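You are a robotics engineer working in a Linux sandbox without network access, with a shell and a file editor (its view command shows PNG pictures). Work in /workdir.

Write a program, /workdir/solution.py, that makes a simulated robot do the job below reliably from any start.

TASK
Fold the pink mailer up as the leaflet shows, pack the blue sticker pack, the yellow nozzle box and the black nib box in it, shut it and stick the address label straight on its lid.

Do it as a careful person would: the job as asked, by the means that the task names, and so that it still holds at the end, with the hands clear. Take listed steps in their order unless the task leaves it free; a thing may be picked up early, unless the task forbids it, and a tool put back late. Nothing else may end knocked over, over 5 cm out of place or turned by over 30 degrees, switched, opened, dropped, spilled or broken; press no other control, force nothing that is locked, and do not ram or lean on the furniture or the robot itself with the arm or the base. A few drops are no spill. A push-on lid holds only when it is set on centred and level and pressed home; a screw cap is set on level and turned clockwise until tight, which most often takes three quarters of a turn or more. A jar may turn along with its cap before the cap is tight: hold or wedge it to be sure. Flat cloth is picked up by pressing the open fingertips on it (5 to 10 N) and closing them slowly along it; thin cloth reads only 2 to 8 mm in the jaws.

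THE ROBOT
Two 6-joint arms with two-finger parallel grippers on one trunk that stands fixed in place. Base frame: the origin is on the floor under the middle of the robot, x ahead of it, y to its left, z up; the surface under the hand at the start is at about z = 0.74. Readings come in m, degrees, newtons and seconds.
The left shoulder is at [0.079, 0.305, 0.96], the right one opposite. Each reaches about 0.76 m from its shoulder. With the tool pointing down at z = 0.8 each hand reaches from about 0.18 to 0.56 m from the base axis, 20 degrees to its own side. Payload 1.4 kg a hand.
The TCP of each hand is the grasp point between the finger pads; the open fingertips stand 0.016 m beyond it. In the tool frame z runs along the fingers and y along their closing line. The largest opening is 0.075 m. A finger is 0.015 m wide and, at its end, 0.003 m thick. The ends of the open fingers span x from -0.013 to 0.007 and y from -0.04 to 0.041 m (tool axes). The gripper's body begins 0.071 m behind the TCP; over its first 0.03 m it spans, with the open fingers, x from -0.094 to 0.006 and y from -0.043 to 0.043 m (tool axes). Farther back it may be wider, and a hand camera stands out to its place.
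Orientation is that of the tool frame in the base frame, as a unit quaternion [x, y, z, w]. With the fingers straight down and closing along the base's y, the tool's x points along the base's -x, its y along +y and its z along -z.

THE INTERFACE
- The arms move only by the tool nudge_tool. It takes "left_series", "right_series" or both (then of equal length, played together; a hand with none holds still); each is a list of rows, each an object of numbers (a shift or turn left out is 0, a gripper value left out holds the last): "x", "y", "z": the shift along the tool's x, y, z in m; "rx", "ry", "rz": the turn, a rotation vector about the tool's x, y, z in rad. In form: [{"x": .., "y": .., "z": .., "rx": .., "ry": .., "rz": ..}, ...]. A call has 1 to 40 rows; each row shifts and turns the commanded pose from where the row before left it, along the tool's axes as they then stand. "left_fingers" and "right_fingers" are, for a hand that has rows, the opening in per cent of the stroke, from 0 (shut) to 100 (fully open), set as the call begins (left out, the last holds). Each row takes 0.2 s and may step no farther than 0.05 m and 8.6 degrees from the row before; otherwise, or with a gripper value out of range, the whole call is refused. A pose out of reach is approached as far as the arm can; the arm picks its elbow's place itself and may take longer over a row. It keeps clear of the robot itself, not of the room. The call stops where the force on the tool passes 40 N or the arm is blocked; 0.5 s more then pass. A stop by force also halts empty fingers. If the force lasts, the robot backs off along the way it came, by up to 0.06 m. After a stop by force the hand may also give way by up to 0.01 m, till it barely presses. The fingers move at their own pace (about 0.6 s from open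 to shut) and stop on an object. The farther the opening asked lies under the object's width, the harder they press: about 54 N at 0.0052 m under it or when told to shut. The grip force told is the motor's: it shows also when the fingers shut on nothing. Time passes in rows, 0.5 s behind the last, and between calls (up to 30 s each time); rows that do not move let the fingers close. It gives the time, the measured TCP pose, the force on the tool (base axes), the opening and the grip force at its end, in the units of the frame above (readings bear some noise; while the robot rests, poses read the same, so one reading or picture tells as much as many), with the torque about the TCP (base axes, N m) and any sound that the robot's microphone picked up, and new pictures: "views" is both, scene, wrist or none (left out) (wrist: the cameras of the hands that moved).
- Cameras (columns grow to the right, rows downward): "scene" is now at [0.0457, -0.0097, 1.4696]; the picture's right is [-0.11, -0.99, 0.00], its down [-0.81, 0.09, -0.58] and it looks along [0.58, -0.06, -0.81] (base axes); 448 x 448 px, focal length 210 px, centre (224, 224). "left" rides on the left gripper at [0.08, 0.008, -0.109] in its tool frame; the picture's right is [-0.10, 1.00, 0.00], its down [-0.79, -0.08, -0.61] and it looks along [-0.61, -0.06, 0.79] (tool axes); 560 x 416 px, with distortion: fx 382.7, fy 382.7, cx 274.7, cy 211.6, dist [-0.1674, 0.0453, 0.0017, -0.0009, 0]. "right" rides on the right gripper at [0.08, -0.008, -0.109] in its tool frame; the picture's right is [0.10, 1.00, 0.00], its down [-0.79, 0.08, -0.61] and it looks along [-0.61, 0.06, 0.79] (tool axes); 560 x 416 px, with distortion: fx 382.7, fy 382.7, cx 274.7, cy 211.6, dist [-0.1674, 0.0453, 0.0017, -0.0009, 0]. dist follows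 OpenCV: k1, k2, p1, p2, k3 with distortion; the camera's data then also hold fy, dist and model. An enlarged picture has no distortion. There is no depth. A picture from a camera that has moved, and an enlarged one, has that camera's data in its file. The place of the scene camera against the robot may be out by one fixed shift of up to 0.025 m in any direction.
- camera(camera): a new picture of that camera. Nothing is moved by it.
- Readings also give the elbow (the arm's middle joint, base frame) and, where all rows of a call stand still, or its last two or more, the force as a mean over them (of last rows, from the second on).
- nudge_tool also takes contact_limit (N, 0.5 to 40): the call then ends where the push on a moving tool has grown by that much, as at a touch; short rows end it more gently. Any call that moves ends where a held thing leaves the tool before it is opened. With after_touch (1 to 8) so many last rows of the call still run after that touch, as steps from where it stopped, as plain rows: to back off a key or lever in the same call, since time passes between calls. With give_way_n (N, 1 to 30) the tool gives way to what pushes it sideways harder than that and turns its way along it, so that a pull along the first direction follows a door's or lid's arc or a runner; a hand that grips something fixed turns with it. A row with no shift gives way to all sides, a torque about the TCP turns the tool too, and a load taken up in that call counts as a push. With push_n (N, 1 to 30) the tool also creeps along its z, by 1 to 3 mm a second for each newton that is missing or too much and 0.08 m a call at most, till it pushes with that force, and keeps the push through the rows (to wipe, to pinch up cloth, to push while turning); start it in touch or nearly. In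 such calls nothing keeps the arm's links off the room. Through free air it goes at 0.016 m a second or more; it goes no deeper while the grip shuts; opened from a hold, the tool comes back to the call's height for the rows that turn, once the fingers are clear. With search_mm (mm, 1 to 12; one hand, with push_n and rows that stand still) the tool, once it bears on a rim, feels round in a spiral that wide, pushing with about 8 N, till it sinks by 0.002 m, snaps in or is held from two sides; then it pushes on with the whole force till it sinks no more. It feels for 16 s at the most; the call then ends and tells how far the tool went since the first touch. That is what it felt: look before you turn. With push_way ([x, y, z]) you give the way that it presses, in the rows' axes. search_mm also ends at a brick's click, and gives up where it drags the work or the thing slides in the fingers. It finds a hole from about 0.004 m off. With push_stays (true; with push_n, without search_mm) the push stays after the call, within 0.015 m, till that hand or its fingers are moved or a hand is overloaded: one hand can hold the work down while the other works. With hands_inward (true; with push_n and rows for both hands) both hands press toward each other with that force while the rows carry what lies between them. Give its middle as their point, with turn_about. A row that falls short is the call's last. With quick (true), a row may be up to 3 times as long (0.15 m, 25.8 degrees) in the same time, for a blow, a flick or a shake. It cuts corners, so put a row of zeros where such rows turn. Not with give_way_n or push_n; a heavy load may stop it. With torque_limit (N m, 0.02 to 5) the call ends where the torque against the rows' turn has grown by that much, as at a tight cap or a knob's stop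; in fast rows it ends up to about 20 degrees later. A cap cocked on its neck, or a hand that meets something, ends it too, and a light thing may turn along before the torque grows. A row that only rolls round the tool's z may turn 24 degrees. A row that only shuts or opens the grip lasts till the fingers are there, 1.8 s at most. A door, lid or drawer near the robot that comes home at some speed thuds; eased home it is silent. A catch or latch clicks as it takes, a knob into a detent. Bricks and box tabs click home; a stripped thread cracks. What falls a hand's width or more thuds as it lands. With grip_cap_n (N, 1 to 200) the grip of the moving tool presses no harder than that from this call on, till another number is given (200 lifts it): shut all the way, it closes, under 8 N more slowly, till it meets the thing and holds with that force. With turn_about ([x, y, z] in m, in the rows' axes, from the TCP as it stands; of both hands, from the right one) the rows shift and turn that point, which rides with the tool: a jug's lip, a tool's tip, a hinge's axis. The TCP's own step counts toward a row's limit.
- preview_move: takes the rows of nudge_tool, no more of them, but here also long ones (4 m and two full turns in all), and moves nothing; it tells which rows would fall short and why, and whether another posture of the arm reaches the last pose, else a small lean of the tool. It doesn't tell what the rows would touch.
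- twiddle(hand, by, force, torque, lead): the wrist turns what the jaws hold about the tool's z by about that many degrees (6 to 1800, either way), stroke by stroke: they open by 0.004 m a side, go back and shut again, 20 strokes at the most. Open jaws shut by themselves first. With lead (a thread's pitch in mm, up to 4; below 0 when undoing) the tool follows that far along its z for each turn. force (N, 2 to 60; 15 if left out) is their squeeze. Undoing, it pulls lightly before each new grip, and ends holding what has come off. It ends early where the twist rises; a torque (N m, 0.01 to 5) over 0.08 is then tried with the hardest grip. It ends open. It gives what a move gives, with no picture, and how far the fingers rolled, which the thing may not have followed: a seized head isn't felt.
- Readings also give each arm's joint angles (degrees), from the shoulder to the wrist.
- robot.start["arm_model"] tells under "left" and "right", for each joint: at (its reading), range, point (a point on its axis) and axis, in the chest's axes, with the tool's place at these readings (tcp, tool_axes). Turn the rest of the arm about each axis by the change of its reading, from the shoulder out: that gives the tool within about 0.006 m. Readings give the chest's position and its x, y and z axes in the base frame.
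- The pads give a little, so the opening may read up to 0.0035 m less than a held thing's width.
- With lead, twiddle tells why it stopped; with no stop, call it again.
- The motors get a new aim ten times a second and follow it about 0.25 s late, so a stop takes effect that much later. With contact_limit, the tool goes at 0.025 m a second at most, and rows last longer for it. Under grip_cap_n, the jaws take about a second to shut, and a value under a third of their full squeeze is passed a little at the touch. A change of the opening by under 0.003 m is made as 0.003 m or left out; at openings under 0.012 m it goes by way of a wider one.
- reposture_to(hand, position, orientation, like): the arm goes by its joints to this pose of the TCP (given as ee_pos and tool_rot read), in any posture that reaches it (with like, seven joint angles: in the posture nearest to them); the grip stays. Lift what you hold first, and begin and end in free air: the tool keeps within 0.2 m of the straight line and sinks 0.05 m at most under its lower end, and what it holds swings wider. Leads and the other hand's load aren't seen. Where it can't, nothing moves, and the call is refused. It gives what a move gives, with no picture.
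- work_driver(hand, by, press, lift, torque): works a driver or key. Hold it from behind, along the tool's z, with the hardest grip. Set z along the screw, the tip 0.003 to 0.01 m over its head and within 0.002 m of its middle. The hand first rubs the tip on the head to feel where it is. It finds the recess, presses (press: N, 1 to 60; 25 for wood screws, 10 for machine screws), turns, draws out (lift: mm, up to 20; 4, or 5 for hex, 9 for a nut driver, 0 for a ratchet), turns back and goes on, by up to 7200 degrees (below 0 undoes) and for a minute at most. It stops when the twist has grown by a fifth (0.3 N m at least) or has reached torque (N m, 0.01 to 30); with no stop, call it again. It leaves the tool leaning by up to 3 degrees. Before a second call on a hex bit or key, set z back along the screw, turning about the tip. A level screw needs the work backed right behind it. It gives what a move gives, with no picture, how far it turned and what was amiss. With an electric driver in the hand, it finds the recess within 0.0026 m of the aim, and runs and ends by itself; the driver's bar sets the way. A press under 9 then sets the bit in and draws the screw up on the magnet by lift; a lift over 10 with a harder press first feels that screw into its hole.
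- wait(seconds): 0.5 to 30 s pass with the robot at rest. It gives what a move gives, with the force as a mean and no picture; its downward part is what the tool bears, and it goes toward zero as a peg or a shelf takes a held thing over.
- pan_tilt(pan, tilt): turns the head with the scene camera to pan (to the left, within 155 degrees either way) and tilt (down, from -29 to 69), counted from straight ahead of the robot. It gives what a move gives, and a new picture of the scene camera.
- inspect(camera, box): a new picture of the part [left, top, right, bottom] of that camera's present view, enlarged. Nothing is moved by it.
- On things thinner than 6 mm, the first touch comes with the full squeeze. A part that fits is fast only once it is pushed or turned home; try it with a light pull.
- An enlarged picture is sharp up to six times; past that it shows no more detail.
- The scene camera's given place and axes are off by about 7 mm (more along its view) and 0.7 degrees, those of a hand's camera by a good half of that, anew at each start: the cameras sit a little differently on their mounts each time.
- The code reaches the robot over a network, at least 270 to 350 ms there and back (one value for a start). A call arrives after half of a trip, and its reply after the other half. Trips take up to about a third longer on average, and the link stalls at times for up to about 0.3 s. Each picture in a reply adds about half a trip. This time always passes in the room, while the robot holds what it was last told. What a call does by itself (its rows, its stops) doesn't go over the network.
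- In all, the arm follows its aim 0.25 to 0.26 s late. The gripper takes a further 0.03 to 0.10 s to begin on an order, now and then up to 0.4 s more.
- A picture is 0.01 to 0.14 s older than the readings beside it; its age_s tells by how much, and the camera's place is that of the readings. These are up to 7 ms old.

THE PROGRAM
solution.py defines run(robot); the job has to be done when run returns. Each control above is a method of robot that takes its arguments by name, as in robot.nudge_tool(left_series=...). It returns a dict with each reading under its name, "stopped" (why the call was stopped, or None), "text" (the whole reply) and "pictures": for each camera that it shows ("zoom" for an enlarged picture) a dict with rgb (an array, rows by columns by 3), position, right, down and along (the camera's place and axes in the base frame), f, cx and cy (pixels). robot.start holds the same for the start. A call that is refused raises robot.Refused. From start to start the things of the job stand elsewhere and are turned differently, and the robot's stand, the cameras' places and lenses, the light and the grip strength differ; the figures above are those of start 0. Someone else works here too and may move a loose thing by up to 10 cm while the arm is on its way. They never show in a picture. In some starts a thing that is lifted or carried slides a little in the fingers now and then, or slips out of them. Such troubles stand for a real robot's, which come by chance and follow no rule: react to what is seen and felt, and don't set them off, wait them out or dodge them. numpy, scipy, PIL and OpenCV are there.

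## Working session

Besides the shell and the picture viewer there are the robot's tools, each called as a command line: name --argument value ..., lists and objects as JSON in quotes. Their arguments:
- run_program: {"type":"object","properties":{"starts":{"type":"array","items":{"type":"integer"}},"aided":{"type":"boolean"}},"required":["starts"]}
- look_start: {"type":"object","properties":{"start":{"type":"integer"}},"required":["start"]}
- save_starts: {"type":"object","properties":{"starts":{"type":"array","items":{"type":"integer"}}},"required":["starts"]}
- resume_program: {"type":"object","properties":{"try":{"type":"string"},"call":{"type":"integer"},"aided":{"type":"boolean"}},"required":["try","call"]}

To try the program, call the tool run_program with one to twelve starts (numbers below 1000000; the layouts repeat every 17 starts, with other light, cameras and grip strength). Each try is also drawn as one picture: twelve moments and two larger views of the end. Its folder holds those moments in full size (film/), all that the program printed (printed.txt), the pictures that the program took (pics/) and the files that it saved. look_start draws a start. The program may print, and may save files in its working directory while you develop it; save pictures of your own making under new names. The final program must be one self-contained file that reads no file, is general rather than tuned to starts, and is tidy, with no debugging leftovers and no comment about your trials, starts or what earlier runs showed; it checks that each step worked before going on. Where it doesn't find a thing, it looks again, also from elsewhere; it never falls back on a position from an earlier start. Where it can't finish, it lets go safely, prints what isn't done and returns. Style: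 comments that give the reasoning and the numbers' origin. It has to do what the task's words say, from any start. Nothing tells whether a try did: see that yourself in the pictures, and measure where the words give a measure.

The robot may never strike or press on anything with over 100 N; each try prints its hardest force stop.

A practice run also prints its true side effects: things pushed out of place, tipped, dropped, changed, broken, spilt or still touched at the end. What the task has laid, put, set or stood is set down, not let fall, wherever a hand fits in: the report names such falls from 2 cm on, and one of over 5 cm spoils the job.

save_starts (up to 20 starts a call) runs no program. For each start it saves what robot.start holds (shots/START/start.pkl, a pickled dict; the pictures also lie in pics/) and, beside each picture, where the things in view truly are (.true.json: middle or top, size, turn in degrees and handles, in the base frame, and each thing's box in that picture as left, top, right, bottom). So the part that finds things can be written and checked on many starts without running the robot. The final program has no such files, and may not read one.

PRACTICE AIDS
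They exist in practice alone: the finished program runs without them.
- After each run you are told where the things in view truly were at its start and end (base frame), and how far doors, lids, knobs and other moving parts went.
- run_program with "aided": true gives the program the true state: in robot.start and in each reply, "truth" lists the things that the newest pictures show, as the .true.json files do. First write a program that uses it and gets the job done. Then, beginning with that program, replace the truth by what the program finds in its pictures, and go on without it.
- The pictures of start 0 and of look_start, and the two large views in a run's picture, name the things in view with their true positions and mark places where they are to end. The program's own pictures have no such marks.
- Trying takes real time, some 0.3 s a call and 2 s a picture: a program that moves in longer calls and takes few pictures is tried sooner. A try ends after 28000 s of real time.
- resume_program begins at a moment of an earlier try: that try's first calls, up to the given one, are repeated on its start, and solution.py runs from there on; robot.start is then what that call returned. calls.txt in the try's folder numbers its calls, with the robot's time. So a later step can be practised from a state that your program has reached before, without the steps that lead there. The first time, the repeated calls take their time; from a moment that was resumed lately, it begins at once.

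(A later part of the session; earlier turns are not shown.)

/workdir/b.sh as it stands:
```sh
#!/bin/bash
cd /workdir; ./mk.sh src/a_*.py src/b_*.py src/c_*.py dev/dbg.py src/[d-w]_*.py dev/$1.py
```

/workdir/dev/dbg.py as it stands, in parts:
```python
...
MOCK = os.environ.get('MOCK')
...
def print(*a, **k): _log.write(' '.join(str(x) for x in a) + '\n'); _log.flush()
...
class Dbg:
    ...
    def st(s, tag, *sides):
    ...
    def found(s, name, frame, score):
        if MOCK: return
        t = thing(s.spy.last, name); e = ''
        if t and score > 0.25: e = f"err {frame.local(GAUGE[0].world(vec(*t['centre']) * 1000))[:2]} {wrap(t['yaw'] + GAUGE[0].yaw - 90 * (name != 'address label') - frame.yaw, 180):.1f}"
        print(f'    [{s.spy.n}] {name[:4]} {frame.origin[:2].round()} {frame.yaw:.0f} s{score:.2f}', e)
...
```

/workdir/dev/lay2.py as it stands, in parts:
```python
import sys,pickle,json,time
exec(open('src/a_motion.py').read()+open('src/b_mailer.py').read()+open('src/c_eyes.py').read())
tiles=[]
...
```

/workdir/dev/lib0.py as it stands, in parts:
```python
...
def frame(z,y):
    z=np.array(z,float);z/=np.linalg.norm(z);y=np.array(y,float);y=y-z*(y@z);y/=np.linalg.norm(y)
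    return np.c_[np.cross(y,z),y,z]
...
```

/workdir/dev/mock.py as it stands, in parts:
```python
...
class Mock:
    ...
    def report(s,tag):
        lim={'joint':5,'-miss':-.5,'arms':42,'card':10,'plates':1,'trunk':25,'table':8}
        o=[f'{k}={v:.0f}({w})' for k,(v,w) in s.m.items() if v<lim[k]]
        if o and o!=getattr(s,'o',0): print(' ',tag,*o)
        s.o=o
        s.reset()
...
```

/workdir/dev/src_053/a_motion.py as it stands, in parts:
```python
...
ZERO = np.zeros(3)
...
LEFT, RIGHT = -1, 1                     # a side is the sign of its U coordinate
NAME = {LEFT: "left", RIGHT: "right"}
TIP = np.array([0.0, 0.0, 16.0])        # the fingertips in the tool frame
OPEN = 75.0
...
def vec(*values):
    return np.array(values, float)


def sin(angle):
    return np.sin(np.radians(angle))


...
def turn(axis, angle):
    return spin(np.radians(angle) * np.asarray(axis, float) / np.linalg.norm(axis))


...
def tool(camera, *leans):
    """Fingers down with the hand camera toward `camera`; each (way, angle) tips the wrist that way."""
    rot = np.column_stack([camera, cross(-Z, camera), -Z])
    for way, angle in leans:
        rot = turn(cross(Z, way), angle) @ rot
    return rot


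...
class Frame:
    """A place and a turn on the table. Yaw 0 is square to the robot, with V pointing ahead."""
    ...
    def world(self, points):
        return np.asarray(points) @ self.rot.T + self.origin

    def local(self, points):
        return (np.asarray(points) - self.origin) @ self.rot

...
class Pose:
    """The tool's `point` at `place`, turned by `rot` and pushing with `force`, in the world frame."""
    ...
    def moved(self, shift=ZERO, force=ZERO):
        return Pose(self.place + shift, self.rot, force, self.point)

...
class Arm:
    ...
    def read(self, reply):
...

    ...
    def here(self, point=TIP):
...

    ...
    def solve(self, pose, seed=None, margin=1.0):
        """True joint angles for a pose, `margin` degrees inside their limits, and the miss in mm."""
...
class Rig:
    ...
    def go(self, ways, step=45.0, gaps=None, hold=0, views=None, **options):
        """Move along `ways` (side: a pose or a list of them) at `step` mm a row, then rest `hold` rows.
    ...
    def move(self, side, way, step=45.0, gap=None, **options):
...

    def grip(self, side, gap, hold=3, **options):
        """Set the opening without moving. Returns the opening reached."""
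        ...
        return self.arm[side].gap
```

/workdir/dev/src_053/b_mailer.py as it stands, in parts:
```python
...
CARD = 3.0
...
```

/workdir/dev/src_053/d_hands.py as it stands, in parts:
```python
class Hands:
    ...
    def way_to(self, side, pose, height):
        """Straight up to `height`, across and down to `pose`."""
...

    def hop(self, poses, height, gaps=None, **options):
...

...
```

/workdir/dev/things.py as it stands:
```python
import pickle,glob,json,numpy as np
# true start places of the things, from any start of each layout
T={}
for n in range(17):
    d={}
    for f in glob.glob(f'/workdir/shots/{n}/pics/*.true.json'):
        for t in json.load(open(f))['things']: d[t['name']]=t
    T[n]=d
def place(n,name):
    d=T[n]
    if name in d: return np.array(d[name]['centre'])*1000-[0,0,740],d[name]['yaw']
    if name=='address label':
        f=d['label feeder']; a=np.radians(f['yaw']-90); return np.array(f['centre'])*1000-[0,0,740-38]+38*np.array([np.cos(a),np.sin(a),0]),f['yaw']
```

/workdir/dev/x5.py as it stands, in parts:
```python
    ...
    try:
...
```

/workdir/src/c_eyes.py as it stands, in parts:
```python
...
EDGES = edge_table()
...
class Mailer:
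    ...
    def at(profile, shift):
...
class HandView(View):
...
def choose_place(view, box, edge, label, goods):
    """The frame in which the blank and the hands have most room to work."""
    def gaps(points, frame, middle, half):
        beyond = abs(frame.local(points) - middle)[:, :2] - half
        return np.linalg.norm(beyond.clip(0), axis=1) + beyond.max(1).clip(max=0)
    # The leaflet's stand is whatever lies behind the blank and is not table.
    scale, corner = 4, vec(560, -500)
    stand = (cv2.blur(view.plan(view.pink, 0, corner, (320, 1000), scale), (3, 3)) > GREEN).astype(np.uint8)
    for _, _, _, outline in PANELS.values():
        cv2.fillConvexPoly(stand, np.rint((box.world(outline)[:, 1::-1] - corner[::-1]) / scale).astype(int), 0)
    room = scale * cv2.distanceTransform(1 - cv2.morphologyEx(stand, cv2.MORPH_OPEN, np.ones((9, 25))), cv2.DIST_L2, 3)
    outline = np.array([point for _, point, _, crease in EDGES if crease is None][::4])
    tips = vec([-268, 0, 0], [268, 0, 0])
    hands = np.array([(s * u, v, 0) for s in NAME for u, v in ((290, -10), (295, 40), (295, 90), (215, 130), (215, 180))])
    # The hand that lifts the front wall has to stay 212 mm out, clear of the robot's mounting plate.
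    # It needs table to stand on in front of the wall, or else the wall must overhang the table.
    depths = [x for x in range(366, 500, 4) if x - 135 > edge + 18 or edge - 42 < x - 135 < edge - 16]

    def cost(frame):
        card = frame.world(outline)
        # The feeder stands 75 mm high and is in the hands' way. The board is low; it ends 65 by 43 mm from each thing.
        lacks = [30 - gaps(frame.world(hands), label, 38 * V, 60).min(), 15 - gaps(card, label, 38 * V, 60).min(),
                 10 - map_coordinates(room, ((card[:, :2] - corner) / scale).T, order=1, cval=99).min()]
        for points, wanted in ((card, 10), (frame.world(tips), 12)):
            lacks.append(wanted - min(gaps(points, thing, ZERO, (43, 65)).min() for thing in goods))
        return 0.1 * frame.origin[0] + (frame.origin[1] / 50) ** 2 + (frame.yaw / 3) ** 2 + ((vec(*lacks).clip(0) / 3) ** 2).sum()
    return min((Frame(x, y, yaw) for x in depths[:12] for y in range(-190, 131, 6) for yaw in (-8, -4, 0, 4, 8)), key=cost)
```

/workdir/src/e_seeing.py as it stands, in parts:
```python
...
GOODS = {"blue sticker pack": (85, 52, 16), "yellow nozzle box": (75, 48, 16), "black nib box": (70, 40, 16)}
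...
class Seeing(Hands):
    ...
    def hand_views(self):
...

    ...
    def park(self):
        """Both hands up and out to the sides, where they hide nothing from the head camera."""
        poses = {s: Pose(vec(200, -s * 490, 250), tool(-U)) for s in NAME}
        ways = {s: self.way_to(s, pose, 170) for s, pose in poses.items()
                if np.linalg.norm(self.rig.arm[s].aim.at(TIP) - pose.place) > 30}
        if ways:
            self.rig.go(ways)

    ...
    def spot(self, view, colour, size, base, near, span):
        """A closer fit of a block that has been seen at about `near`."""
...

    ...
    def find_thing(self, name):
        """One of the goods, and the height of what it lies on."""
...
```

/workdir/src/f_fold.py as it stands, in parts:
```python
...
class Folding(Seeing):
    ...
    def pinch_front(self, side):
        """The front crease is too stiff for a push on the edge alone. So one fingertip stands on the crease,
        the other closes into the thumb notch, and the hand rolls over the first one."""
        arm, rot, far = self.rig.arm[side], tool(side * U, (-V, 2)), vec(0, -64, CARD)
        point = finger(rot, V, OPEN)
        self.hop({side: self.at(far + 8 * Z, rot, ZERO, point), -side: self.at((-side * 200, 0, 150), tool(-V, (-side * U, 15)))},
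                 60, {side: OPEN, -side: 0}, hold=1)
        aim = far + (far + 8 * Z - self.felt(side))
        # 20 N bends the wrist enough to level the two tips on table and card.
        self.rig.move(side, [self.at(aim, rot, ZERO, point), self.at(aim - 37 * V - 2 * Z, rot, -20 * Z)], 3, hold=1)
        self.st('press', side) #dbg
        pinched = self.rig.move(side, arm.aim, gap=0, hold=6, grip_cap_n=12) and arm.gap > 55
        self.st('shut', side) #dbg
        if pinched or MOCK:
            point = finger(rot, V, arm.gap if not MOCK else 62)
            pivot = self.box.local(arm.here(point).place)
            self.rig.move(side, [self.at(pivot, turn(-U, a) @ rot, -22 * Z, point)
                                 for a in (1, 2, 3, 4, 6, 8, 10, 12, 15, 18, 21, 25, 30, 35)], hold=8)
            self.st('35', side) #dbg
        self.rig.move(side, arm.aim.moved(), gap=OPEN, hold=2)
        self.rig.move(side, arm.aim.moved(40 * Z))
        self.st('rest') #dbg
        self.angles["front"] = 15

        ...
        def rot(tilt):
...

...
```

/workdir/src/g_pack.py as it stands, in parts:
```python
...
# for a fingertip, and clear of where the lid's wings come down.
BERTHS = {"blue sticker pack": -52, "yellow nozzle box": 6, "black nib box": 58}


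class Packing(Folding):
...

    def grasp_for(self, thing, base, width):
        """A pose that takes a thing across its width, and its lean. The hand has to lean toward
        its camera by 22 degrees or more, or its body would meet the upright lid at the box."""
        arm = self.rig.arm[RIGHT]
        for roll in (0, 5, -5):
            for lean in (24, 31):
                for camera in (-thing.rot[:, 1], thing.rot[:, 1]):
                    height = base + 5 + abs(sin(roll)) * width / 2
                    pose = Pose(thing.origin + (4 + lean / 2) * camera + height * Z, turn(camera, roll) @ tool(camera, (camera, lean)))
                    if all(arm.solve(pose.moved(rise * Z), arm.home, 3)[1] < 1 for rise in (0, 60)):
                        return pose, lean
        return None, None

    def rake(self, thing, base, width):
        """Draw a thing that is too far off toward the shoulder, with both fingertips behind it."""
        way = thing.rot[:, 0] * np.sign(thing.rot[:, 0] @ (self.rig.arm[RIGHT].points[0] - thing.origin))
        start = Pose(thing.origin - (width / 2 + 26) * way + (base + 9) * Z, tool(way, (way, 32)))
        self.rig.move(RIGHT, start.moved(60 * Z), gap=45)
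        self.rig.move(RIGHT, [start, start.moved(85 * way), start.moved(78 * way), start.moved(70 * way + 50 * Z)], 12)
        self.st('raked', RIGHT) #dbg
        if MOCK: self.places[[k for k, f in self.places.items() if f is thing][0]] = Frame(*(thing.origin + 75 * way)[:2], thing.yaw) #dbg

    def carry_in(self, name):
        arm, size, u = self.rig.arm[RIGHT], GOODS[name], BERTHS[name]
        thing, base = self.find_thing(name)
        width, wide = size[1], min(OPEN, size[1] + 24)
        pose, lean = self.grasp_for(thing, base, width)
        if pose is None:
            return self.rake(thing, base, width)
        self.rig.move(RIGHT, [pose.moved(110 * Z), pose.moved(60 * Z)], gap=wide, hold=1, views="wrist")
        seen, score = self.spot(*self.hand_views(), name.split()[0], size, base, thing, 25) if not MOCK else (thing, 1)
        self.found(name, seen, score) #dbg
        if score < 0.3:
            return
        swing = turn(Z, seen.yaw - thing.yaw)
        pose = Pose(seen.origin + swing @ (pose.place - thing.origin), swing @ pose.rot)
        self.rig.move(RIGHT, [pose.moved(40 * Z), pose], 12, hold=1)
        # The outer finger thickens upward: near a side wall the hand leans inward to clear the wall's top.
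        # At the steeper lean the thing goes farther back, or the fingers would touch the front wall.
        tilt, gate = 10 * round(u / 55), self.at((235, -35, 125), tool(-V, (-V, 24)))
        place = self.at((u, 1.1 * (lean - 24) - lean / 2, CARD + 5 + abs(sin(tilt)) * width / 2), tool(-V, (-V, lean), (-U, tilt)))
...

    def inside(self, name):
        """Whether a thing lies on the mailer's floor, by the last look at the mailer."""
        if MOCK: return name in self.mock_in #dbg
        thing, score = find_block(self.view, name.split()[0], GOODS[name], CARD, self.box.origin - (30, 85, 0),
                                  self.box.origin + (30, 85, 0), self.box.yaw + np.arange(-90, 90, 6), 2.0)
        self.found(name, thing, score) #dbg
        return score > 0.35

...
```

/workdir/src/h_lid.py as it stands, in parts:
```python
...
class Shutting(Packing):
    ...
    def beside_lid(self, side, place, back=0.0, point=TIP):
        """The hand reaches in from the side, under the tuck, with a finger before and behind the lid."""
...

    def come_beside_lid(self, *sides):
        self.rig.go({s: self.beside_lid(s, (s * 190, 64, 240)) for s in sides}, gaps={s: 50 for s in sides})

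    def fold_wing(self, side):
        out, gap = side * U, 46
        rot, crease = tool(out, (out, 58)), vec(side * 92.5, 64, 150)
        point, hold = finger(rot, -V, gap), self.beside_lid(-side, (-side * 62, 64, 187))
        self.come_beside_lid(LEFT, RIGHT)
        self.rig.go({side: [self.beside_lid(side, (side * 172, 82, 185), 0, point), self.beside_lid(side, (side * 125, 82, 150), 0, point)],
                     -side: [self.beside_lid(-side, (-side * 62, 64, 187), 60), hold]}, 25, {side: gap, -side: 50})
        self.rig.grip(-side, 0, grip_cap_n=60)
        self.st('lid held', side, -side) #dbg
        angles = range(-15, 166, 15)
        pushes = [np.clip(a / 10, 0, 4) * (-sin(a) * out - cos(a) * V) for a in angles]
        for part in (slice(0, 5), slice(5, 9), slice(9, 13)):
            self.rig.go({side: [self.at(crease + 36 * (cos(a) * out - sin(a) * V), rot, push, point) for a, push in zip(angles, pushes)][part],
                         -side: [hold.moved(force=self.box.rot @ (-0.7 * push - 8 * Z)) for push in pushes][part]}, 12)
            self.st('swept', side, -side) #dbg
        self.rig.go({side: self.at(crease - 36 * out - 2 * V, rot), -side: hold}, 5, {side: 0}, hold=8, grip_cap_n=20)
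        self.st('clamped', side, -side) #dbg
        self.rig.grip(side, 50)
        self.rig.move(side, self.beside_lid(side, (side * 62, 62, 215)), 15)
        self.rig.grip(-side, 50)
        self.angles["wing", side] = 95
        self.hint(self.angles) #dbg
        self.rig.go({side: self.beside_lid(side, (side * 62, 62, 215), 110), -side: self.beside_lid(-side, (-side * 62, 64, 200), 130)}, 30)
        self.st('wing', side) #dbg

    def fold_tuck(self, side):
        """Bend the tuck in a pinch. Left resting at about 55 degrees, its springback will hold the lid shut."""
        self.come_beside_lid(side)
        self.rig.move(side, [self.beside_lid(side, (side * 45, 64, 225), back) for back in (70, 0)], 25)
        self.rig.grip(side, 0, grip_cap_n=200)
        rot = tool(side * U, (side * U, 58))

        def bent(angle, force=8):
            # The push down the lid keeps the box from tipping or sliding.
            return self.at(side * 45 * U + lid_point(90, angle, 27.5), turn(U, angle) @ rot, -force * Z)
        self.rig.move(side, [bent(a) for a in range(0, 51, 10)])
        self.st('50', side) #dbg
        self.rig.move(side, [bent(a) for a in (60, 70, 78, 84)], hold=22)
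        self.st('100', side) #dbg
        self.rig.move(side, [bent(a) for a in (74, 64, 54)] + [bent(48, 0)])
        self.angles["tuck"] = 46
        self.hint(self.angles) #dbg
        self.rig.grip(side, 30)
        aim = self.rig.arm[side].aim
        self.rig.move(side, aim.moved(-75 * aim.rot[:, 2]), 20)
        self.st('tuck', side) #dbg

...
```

```bash
cd /workdir; python3 - <<'E'
s=open('src/e_seeing.py').read()
s=s.replace("Pose(vec(200, -s * 490, 250), tool(-U))","Pose(vec(200, -s * 500, 230), tool(-U, (s * V - U, 12)))").replace("self.way_to(s, pose, 170) for s, pose in poses","self.way_to(s, pose, 120) for s, pose in poses")
open('src/e_seeing.py','w').write(s)
s=open('src/h_lid.py').read()
a=s.index("    def come_beside_lid"); b=s.index("    def fold_wing")
s=s[:a]+s[b:]
s=s.replace('''        self.come_beside_lid(LEFT, RIGHT)
        self.rig.go({side: [self.beside_lid(side, (side * 172, 82, 185), 0, point), self.beside_lid(side, (side * 125, 82, 150), 0, point)],
                     -side: [self.beside_lid(-side, (-side * 62, 64, 187), 60), hold]}, 25, {side: gap, -side: 50})
''','''        outside = self.beside_lid(-side, (-side * 62, 64, 187), 60)
        self.rig.go({side: self.beside_lid(side, (side * 180, 82, 185), 0, point), -side: outside}, gaps={side: gap, -side: 50})
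        self.rig.go({side: self.beside_lid(side, (side * 125, 82, 150), 0, point), -side: hold}, 25)
''').replace("self.rig.go({side: self.beside_lid(side, (side * 62, 62, 215), 110), -side: self.beside_lid(-side, (-side * 62, 64, 200), 130)}, 30)",
"self.rig.go({side: self.beside_lid(side, (side * 120, 62, 220)), -side: outside}, 25)")
s=s.replace('''        self.come_beside_lid(side)
        self.rig.move(side, [self.beside_lid(side, (side * 45, 64, 225), back) for back in (70, 0)], 25)
''','''        self.rig.move(side, self.beside_lid(side, (side * 120, 64, 228)), gap=50)
        self.rig.move(side, self.beside_lid(side, (side * 45, 64, 225)), 25)
''')
open('src/h_lid.py','w').write(s)
s=open('src/g_pack.py').read()
s=s.replace("tool(way, (way, 32))","tool(way, (way, 38))")
open('src/g_pack.py','w').write(s)
s=open('dev/mock.py').read()
s=s.replace("lim={'joint':5,'-miss':-.5,'arms':42,'card':10,'plates':1,'trunk':25,'table':8}","lim={'joint':5,'-miss':-.5,'arms':42,'card':10,'plates':1,'trunk':25,'table':8}\n        if os.environ.get('Q'): lim={'joint':-5,'-miss':-3,'arms':33,'card':-1 if tag!='look' else 5,'plates':-1 if tag!='look' else 1,'trunk':20,'table':8}")
open('dev/mock.py','w').write(s)
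E
./b.sh x5; cat > dev/mockall.sh <<'E'
for a in "0 366,-52,0" "1 366,2,0" "2 366,-70,-4" "3 366,-40,0" "4 406,-10,0" "5 366,-82,0" "6 366,-178,-8" "7 366,-112,0" "8 366,-76,0" "9 370,-76,0" "10 366,-52,-4" "11 366,56,4" "12 366,-4,-4" "13 366,-28,0" "14 366,2,0" "15 366,-94,0" "16 366,-142,0"; do echo $a; done | xargs -P2 -L1 bash -c 'Q=1 python3 dev/mock.py $0 $1 > /tmp/mock_$0.txt 2>&1'
for n in $(seq 0 16); do echo "-- $n: $(awk '/^  /{printf "[%s]%s;",h,$0; next} /FAILED|Error/{print} {h=$(NF-1)" "$NF}' /tmp/mock_$n.txt)"; done
E
time bash dev/mockall.sh
```

```text
-- 0: [front wall]  look -miss=-26(r);[front wall]  hop trunk=19(r:cam/1);
-- 1: [front wall]  rest -miss=-6(r);[front wall]  look -miss=-81(r);[front wall]  hop trunk=18(r:cam/1);[the goods]  held trunk=5(r:f+b/1);[the goods]  over trunk=8(r:cam/1);
-- 2: [front wall]  look -miss=-10(r);[front wall]  hop trunk=9(r:cam/1);
-- 3: [front wall]  look -miss=-33(r);[front wall]  hop trunk=19(r:cam/1);[the goods]  held -miss=-4(r);
-- 4: [front wall]  35 -miss=-26(r);[front wall]  rest -miss=-70(r);[front wall]  look -miss=-165(r) arms=22(plate/f-b);[side walls]  ear held -miss=-8(r);
-- 5: [front wall]  look -miss=-11(r);[front wall]  hop trunk=20(r:cam/1);[the goods]  raked -miss=-32(r);
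-- 6: [front wall]  hop trunk=7(r:cam/1);[front wall]  look -miss=-4(l);[back ear]  hop -miss=-30(l);[back ear]  touch -miss=-32(l);[back ear]  22 -miss=-35(l);[back ear]  top -miss=-43(l);[back ear]  128 -miss=-14(l);[back ear]  flat -miss=-18(l);[back ear]  look -miss=-5(l);[side walls]  ear held -miss=-19(l);[side walls]  ear held -miss=-17(l);[right wing]  lid held -miss=-13(r);[label on]  stuck -miss=-23(l);
-- 7: [front wall]  hop trunk=20(r:cam/1);[the goods]  held -miss=-12(r);[the goods]  look card=3(r:plate/front) plates=0(r:f-b/front);[the goods]  raked -miss=-23(r);[the goods]  held -miss=-5(r);
-- 8: [front wall]  look -miss=-13(r);[front wall]  hop trunk=20(r:cam/1);
-- 9: [front wall]  look -miss=-18(r);
-- 10: [front wall]  look -miss=-19(r);[front wall]  hop trunk=9(r:cam/1);
-- 11: [front wall]  look -miss=-13(l);[front wall]  hop trunk=9(l:cam/1);
-- 12: [front wall]  look -miss=-61(r);[front wall]  hop trunk=7(r:cam/1);
-- 13: [front wall]  look -miss=-43(r);[front wall]  hop trunk=19(r:cam/1);
-- 14: [front wall]  rest -miss=-6(r);[front wall]  look -miss=-81(r);[front wall]  hop trunk=18(r:cam/1);
-- 15: [front wall]  look -miss=-6(r);[front wall]  hop trunk=20(r:cam/1);
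-- 16: [front wall]  hop trunk=20(r:cam/1);
real	2m29.090s
user	4m38.112s
sys	0m0.888s
```

```bash
cd /workdir; python3 - <<'E'
s=open('src/e_seeing.py').read()
s=s.replace("vec(200, -s * 500, 230)","vec(240, -s * 525, 230)")
open('src/e_seeing.py','w').write(s)
s=open('src/f_fold.py').read()
s=s.replace("        self.rig.move(side, arm.aim.moved(40 * Z))\n","        self.rig.move(side, [arm.aim.moved(20 * Z), self.at((0, -95, 75), rot)], 25)\n")
open('src/f_fold.py','w').write(s)
s=open('src/c_eyes.py').read()
s=s.replace("edge - 42 < x - 135","edge - 54 < x - 135")
s=s.replace('''        lacks = [30 - gaps(frame.world(hands), label, 38 * V, 60).min(), 15 - gaps(card, label, 38 * V, 60).min(),
''','''        # More than 140 mm to one side, the far hand cannot reach its back ear.
        lacks = [24 - gaps(frame.world(hands), label, 38 * V, 60).min(), 15 - gaps(card, label, 38 * V, 60).min(),
                 abs(frame.world(100 * V)[1]) - 140,
''')
open('src/c_eyes.py','w').write(s)
s=open('src/g_pack.py').read()
a=s.index("    def grasp_for"); b=s.index("    def inside")
s=s[:a]+'''    def grasp_for(self, thing, base, width):
        """A pose that takes a thing across its width, or None if it is out of reach."""
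        arm = self.rig.arm[RIGHT]
        for roll in (0, 5, -5):
            for camera in (-thing.rot[:, 1], thing.rot[:, 1]):
                height = base + 5 + abs(sin(roll)) * width / 2
                pose = Pose(thing.origin + 16 * camera + height * Z, turn(camera, roll) @ tool(camera, (camera, LEAN)))
                if all(arm.solve(pose.moved(rise * Z), arm.home, 3)[1] < 1 for rise in (0, 60)):
                    return pose
        return None

    def draw_near(self, thing, base, size):
        """Slide a thing that is too far off toward the shoulder, under both fingertips."""
        arm = self.rig.arm[RIGHT]
        way = thing.rot[:, 0] * np.sign(thing.rot[:, 0] @ (arm.points[0] - thing.origin))
        length = 15 + next((d for d in range(10, 90, 10)
                            if self.grasp_for(Frame(*(thing.origin + d * way)[:2], thing.yaw), base, size[1])), 90)
        top = Pose(thing.origin + (base + size[2]) * Z, tool(way, (way, 38)), ZERO, TIP + 6 * U)
        self.rig.move(RIGHT, [top.moved(70 * Z), top.moved(15 * Z)], gap=36)
        self.rig.move(RIGHT, top.moved(force=-6 * Z), 5, hold=2)
        self.st('on top', RIGHT) #dbg
        top = top.moved((arm.here(top.point).place - top.place)[2] * Z)
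        self.rig.move(RIGHT, [top.moved(d * way, 2 * way - 5 * Z) for d in (0, length)], 10)
        self.st('drawn', RIGHT) #dbg
        end = arm.here(top.point)
        self.rig.move(RIGHT, [end.moved(force=-3 * Z), end, end.moved(50 * Z)], 15)
        if MOCK: self.places[[k for k, f in self.places.items() if f is thing][0]] = Frame(*(thing.origin + length * way)[:2], thing.yaw) #dbg

    def carry_in(self, name):
        arm, size, u = self.rig.arm[RIGHT], GOODS[name], BERTHS[name]
        thing, base = self.find_thing(name)
        width, wide = size[1], min(OPEN, size[1] + 24)
        pose = self.grasp_for(thing, base, width)
        if pose is None:
            return self.draw_near(thing, base, size)
        # Close to the robot, the way up slants forward, past its mounting plate.
        up = Z + np.clip((330 - thing.origin[0]) / 250, 0, 0.4) * U
        self.rig.move(RIGHT, [pose.moved(90 * up), pose.moved(60 * up)], gap=wide, hold=1, views="wrist")
        seen, score = self.spot(*self.hand_views(), name.split()[0], size, base, thing, 25) if not MOCK else (thing, 1)
        self.found(name, seen, score) #dbg
        if score < 0.3:
            return
        swing = turn(Z, seen.yaw - thing.yaw)
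        pose = Pose(seen.origin + swing @ (pose.place - thing.origin), swing @ pose.rot)
        self.rig.move(RIGHT, [pose.moved(28 * Z), pose], 12, hold=1)
        # The outer finger thickens upward: near a side wall the hand leans inward to clear the wall's top.
        tilt, gate = 10 * round(u / 55), self.at((235, -35, 125), tool(-V, (-V, LEAN)))
        place = self.at((u, -12, CARD + 5 + abs(sin(tilt)) * width / 2), tool(-V, (-V, LEAN), (-U, tilt)))
        held = abs(self.rig.grip(RIGHT, 0, hold=4, grip_cap_n=25) - width) < 6 or MOCK
        self.st('held', RIGHT) #dbg
        if held:
            arrived = self.rig.move(RIGHT, [pose.moved(25 * Z), pose.moved(70 * up), gate, place.moved(100 * Z)], 35, hold=1)
            self.st('over', RIGHT) #dbg
            if not arrived and arm.gap > width - 6:
                self.hop({RIGHT: place.moved(100 * Z)}, 125)
            held = arm.gap > width - 6 or MOCK
        if held:
            self.rig.move(RIGHT, [place.moved(15 * Z), place.moved(-1 * Z)], 12, hold=1)
            self.st('down', RIGHT) #dbg
        self.rig.grip(RIGHT, width + 6 if held else wide, hold=2)
        self.rig.move(RIGHT, [arm.aim.moved(25 * Z), arm.aim.moved(105 * Z if held else 60 * up)], 25)
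        if MOCK: self.mock_in.add(name) #dbg

'''+s[b:]
s=s.replace('''black nib box": 58}
''','''black nib box": 58}
LEAN = 24                               # leaning less, the hand's body meets the upright lid; more, the front wall
''')
open('src/g_pack.py','w').write(s)
E
./b.sh x5; python3 dev/g5.py | grep -o '^[0-9]* [0-9]*\|to .*' | paste - - ; python3 -c "
import sys; sys.path.insert(0,'dev'); import things; print(things.T[6]['label feeder'])"; for a in "6 366,-148,0" "5 366,-82,0" "7 366,-112,0" "1 366,2,0" "4 394,-10,0" "12 366,-4,-4"; do echo $a; done | xargs -P2 -L1 bash -c 'Q=1 python3 dev/mock.py $0 $1 > /tmp/mock_$0.txt 2>&1'
for n in 6 5 7 1 4 12; do echo "-- $n: $(awk '/^  /{printf "[%s]%s;",h,$0; next} /FAILED|Error/{print} {h=$(NF-1)" "$NF}' /tmp/mock_$n.txt)"; done
```

```text
170 0	to [366. -46.] 0 0.8
171 1	to [366.   2.] 0 0.8
172 2	to [374. -64.] 0 0.8
173 3	to [366. -34.] 0 0.8
174 4	to [394.   2.] 0 0.8
175 5	to [366. -76.] 0 0.8
176 6	to [378. 110.] -8 0.8
177 7	to [ 366. -106.] 0 0.7
178 8	to [366. -70.] 0 0.8
179 9	to [370. -70.] 0 0.8
180 10	to [366. -40.] 0 0.8
181 11	to [366.  50.] 0 0.8
12 12	to [366.  -4.] -4 0.8
13 13	to [366. -22.] 0 0.8
14 14	to [394.   2.] 0 0.8
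15 15	to [366. -88.] 0 0.8
16 16	to [ 366. -136.] 0 0.8
-- 6: 
-- 5: [the goods]  held -miss=-5(r);
-- 7: 
-- 1: [the goods]  held trunk=8(r:cam/1);
-- 4: [front wall]  35 -miss=-3(r);[front wall]  rest -miss=-19(r);
-- 12: [front wall]  hop trunk=15(r:f+b/1);Traceback (most recent call last):
  File "<string>", line 2, in <module>
    import sys; sys.path.insert(0,'dev'); import things; print(things.T[6]['label feeder'])
                                                               ~~~~~~~~~~~^^^^^^^^^^^^^^^^
KeyError: 'label feeder'
```

```bash
cd /workdir; python3 - <<'E'
s=open('src/c_eyes.py').read()
s=s.replace("outline = np.array([point for _, point, _, crease in EDGES if crease is None][::4])","outline = np.array([point for _, point, _, _ in EDGES][::4])")
open('src/c_eyes.py','w').write(s)
E
./b.sh x5; python3 dev/g5.py | grep -o '^[0-9]* [0-9]*\|to .*' | paste - - | sed -n 7p; cat > /tmp/t.py <<'E'
exec(open('/workdir/dev/pd.py').read())
import things
c,y=things.place(6,'address label'); L=Frame(c[0],c[1],y+90); print(c,y+90,L.world([(-60,-22,0),(60,-22,0),(60,98,0),(-60,98,0)]))
def gaps(points, frame, middle, half):
    beyond = abs(frame.local(points) - middle)[:, :2] - half
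    return np.linalg.norm(beyond.clip(0), axis=1) + beyond.max(1).clip(max=0)
hands = np.array([(s * u, v, 0) for s in NAME for u, v in ((290, -10), (295, 40), (295, 90), (215, 130), (215, 180))])
for x in (366,390):
  for yy in (-130,-145,-160):
    print(x,yy,[ (yaw,gaps(Frame(x,yy,yaw).world(hands),L,38*V,60)[:5].round().tolist()) for yaw in (-8,0,8)])
E
python3 /tmp/t.py
```

```text
176 6	to [ 398. -166.] 8 1.1
[352. 213.  75.] -13.0 [[344.1 276.4   0. ]
 [317.1 159.5   0. ]
 [434.  132.5   0. ]
 [461.  249.4   0. ]]
366 -130 [(-8, [-17.0, 7.0, 57.0, 113.0, 159.0]), (0, [-9.0, -25.0, 14.0, 78.0, 122.0]), (8, [4.0, -19.0, -29.0, 44.0, 84.0])]
366 -145 [(-8, [-2.0, 10.0, 60.0, 123.0, 166.0]), (0, [5.0, -11.0, 18.0, 88.0, 128.0]), (8, [19.0, -4.0, -22.0, 56.0, 90.0])]
366 -160 [(-8, [12.0, 14.0, 63.0, 133.0, 175.0]), (0, [20.0, 4.0, 21.0, 99.0, 136.0]), (8, [33.0, 11.0, -7.0, 69.0, 97.0])]
390 -130 [(-8, [-19.0, 30.0, 80.0, 133.0, 180.0]), (0, [-15.0, -11.0, 38.0, 98.0, 144.0]), (8, [-1.0, -24.0, -6.0, 63.0, 107.0])]
390 -145 [(-8, [-8.0, 34.0, 84.0, 141.0, 187.0]), (0, [-0.0, -8.0, 41.0, 106.0, 150.0]), (8, [13.0, -9.0, -2.0, 72.0, 112.0])]
390 -160 [(-8, [7.0, 37.0, 87.0, 151.0, 195.0]), (0, [15.0, -2.0, 44.0, 116.0, 157.0]), (8, [28.0, 5.0, 1.0, 82.0, 118.0])]
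```

```bash
cd /workdir; python3 - <<'E'
s=open('src/c_eyes.py').read()
s=s.replace('''        # More than 140 mm to one side, the far hand cannot reach its back ear.
''','''        # With upright fingers a hand reaches its back ear up to 500 mm from the shoulder.
''').replace("                 abs(frame.world(100 * V)[1]) - 140,\n","                 2 * (max(np.linalg.norm(frame.world((s * 130, 92, 0)) - (79, -s * 305, 0)) for s in NAME) - 498),\n")
open('src/c_eyes.py','w').write(s)
E
./b.sh x5; python3 dev/g5.py | grep -o '^[0-9]* [0-9]*\|to .*' | paste - - | sed -n '7p;17p'
```

```text
176 6	to [ 366. -178.] 8 1.0
16 16	to [ 366. -136.] 0 1.0
```

run_program --starts '[9,7]' --aided true

```text
start 9: the program ran to its end; ended at 245 s after 96 calls; force stops 0; side effects: mo box is still touched; picture: runs/055_start9/film.png
truly, at the start (base frame, m): pink mailer middle [0.432, -0.023, 0.741], turned -64.0 degrees; blue sticker pack middle [0.521, -0.464, 0.756], turned -101.0 degrees; pink mailer inside top [0.435, -0.022, 0.743], turned -64.0 degrees; yellow nozzle box middle [0.605, -0.48, 0.756], turned -101.0 degrees; black nib box middle [0.438, -0.447, 0.756], turned -101.0 degrees; address label middle [0.372, 0.33, 0.815], turned -106.0 degrees; label feeder middle [0.409, 0.319, 0.777], turned -106.0 degrees; pink mailer left inner wall middle [0.339, 0.172, 0.741], turned to 0.0 degrees (shut 90.0, open 0.0); pink mailer left wall top middle [0.355, 0.137, 0.741], turned to 0.0 degrees (shut 90.0, open 0.0); order goods board middle [0.521, -0.464, 0.744], turned -101.0 degrees; pink mailer left outer wall middle [0.372, 0.102, 0.741], turned to 0.0 degrees (shut 90.0, open 0.0); pink mailer left back ear middle [0.465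, 0.135, 0.741], turned to 0.0 degrees (shut 90.0, open 0.0); pink mailer left front ear middle [0.288, 0.05, 0.741], turned to -0.0 degrees (shut 90.0, open 0.0); pink mailer left lid wing middle [0.559, 0.169, 0.741], turned to 0.0 degrees (shut 90.0, open 0.0)
truly, at the end (base frame, m): pink mailer middle [0.387, -0.071, 0.741], turned -91.0 degrees; blue sticker pack middle [0.521, -0.464, 0.756], turned -101.0 degrees; pink mailer inside top [0.391, -0.071, 0.743], turned -91.0 degrees; black nib box middle [0.438, -0.447, 0.756], turned -101.0 degrees; address label middle [0.372, 0.33, 0.815], turned -106.0 degrees; pink mailer left back ear middle [0.487, 0.054, 0.752], turned to 22.3 degrees (shut 90.0, open 0.0); pink mailer back wall middle [0.487, -0.073, 0.741], turned to 0.0 degrees (shut 90.0, open 0.0); pink mailer left outer wall middle [0.389, 0.068, 0.742], turned to 0.0 degrees (shut 90.0, open 0.0); pink mailer right back ear middle [0.483, -0.201, 0.742], turned to 0.1 degrees (shut 90.0, open 0.0); pink mailer left wall top middle [0.39, 0.107, 0.742], turned to 0.1 degrees (shut 90.0, open 0.0); pink mailer right front ear middle [0.344, -0.169, 0.78], turned to 93.3 degrees (shut 90.0, open 0.0); pink mailer right outer wall middle [0.385, -0.21, 0.742], turned to 0.0 degrees (shut 90.0, open 0.0); pink mailer left inner wall middle [0.391, 0.145, 0.742], turned to -0.0 degrees (shut 90.0, open 0.0); pink mailer left lid wing middle [0.587, 0.044, 0.742], turned to 0.1 degrees (shut 90.0, open 0.0); pink mailer front wall middle [0.317, -0.07, 0.776], turned to 80.5 degrees (shut 90.0, open 0.0); pink mailer left front ear middle [0.347, 0.027, 0.78], turned to 95.4 degrees (shut 90.0, open 0.0)
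truly, parts that move: pink mailer left inner wall turns from 90 (shut) to 0 (open) degrees: 0 at the start, 0 to 0 on the way, -0 at the end; pink mailer left wall top turns from 90 (shut) to 0 (open) degrees: 0 at the start, 0 to 0.1 on the way, 0.1 at the end; pink mailer left outer wall turns from 90 (shut) to 0 (open) degrees: 0 at the start, 0 to 0.1 on the way, 0 at the end; pink mailer left back ear turns from 90 (shut) to 0 (open) degrees: 0 at the start, 0 to 50.8 on the way, 22.3 at the end; pink mailer left front ear turns from 90 (shut) to 0 (open) degrees: -0 at the start, -4.3 to 172 on the way, 95.4 at the end; pink mailer left lid wing turns from 90 (shut) to 0 (open) degrees: 0 at the start, 0 to 0.1 on the way, 0.1 at the end; pink mailer right front ear turns from 90 (shut) to 0 (open) degrees: -0 at the start, -4.3 to 172 on the way, 93.3 at the end; pink mailer right outer wall turns from 90 (shut) to 0 (open) degrees: 0 at the start, 0 to 0.1 on the way, 0 at the end

start 7: the program ran to its end; ended at 452 s after 178 calls; force stops 0; side effects: mo box right back ear is still touched; mo box left side is still touched; mo box left inner is still touched; mo box left roll is still touched; picture: runs/055_start7/film.png
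truly, at the start (base frame, m): pink mailer middle [0.413, -0.044, 0.741], turned -105.0 degrees; blue sticker pack middle [0.563, -0.487, 0.756], turned 86.0 degrees; pink mailer inside top [0.417, -0.046, 0.743], turned -105.0 degrees; yellow nozzle box middle [0.478, -0.48, 0.756], turned 86.0 degrees; black nib box middle [0.648, -0.494, 0.756], turned 86.0 degrees; address label middle [0.404, 0.274, 0.815], turned -82.0 degrees; pink mailer right inner wall middle [0.356, -0.253, 0.741], turned to 0.0 degrees (shut 90.0, open 0.0); label feeder middle [0.442, 0.279, 0.777], turned -82.0 degrees; pink mailer right wall top middle [0.366, -0.216, 0.741], turned to 0.0 degrees (shut 90.0, open 0.0); pink mailer right front ear middle [0.284, -0.143, 0.741], turned to -0.0 degrees (shut 90.0, open 0.0); pink mailer right outer wall middle [0.377, -0.179, 0.741], turned to 0.0 degrees (shut 90.0, open 0.0); pink mailer right back ear middle [0.474, -0.194, 0.741], turned to 0.0 degrees (shut 90.0, open 0.0); pink mailer left inner wall middle [0.469, 0.164, 0.741], turned to 0.0 degrees (shut 90.0, open 0.0); pink mailer left front ear middle [0.352, 0.105, 0.741], turned to -0.0 degrees (shut 90.0, open 0.0); pink mailer front wall middle [0.317, -0.019, 0.741], turned to 0.0 degrees (shut 90.0, open 0.0); pink mailer left wall top middle [0.459, 0.127, 0.741], turned to 0.0 degrees (shut 90.0, open 0.0)
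truly, at the end (base frame, m): pink mailer middle [0.37, -0.109, 0.741], turned -93.0 degrees; blue sticker pack middle [0.563, -0.487, 0.756], turned 86.0 degrees; pink mailer inside top [0.374, -0.109, 0.743], turned -93.0 degrees; yellow nozzle box middle [0.478, -0.48, 0.756], turned 86.0 degrees; black nib box middle [0.648, -0.494, 0.756], turned 86.0 degrees; pink mailer left outer wall middle [0.375, -0.006, 0.777], turned to 90.4 degrees (shut 90.0, open 0.0); pink mailer left inner wall middle [0.375, -0.013, 0.78], turned to 110.0 degrees (shut 90.0, open 0.0); pink mailer right back ear middle [0.401, -0.212, 0.777], turned to 88.0 degrees (shut 90.0, open 0.0); pink mailer left back ear middle [0.412, -0.012, 0.777], turned to 90.6 degrees (shut 90.0, open 0.0); pink mailer left wall top middle [0.375, -0.01, 0.814], turned to 68.8 degrees (shut 90.0, open 0.0); pink mailer left front ear middle [0.336, -0.007, 0.779], turned to 90.6 degrees (shut 90.0, open 0.0); pink mailer right outer wall middle [0.362, -0.239, 0.766], turned to 42.3 degrees (shut 90.0, open 0.0); pink mailer right wall top middle [0.361, -0.267, 0.792], turned to 14.7 degrees (shut 90.0, open 0.0); pink mailer right front ear middle [0.325, -0.205, 0.779], turned to 93.2 degrees (shut 90.0, open 0.0); pink mailer right inner wall middle [0.36, -0.282, 0.827], turned to 9.5 degrees (shut 90.0, open 0.0); pink mailer right lid wing middle [0.434, -0.232, 0.875], turned to 0.1 degrees (shut 90.0, open 0.0)
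truly, parts that move: pink mailer right inner wall turns from 90 (shut) to 0 (open) degrees: 0 at the start, 0 to 24.7 on the way, 9.5 at the end; pink mailer right wall top turns from 90 (shut) to 0 (open) degrees: 0 at the start, 0 to 32.2 on the way, 14.7 at the end; pink mailer right front ear turns from 90 (shut) to 0 (open) degrees: -0 at the start, -8.8 to 172 on the way, 93.2 at the end; pink mailer right outer wall turns from 90 (shut) to 0 (open) degrees: 0 at the start, 0 to 92.3 on the way, 42.3 at the end; pink mailer right back ear turns from 90 (shut) to 0 (open) degrees: 0 at the start, 0 to 172 on the way, 88 at the end; pink mailer left inner wall turns from 90 (shut) to 0 (open) degrees: 0 at the start, 0 to 112 on the way, 110 at the end; pink mailer left front ear turns from 90 (shut) to 0 (open) degrees: -0 at the start, -8.8 to 172 on the way, 90.6 at the end; pink mailer front wall turns from 90 (shut) to 0 (open) degrees: 0 at the start, 0 to 139.3 on the way, 81.8 at the end
```

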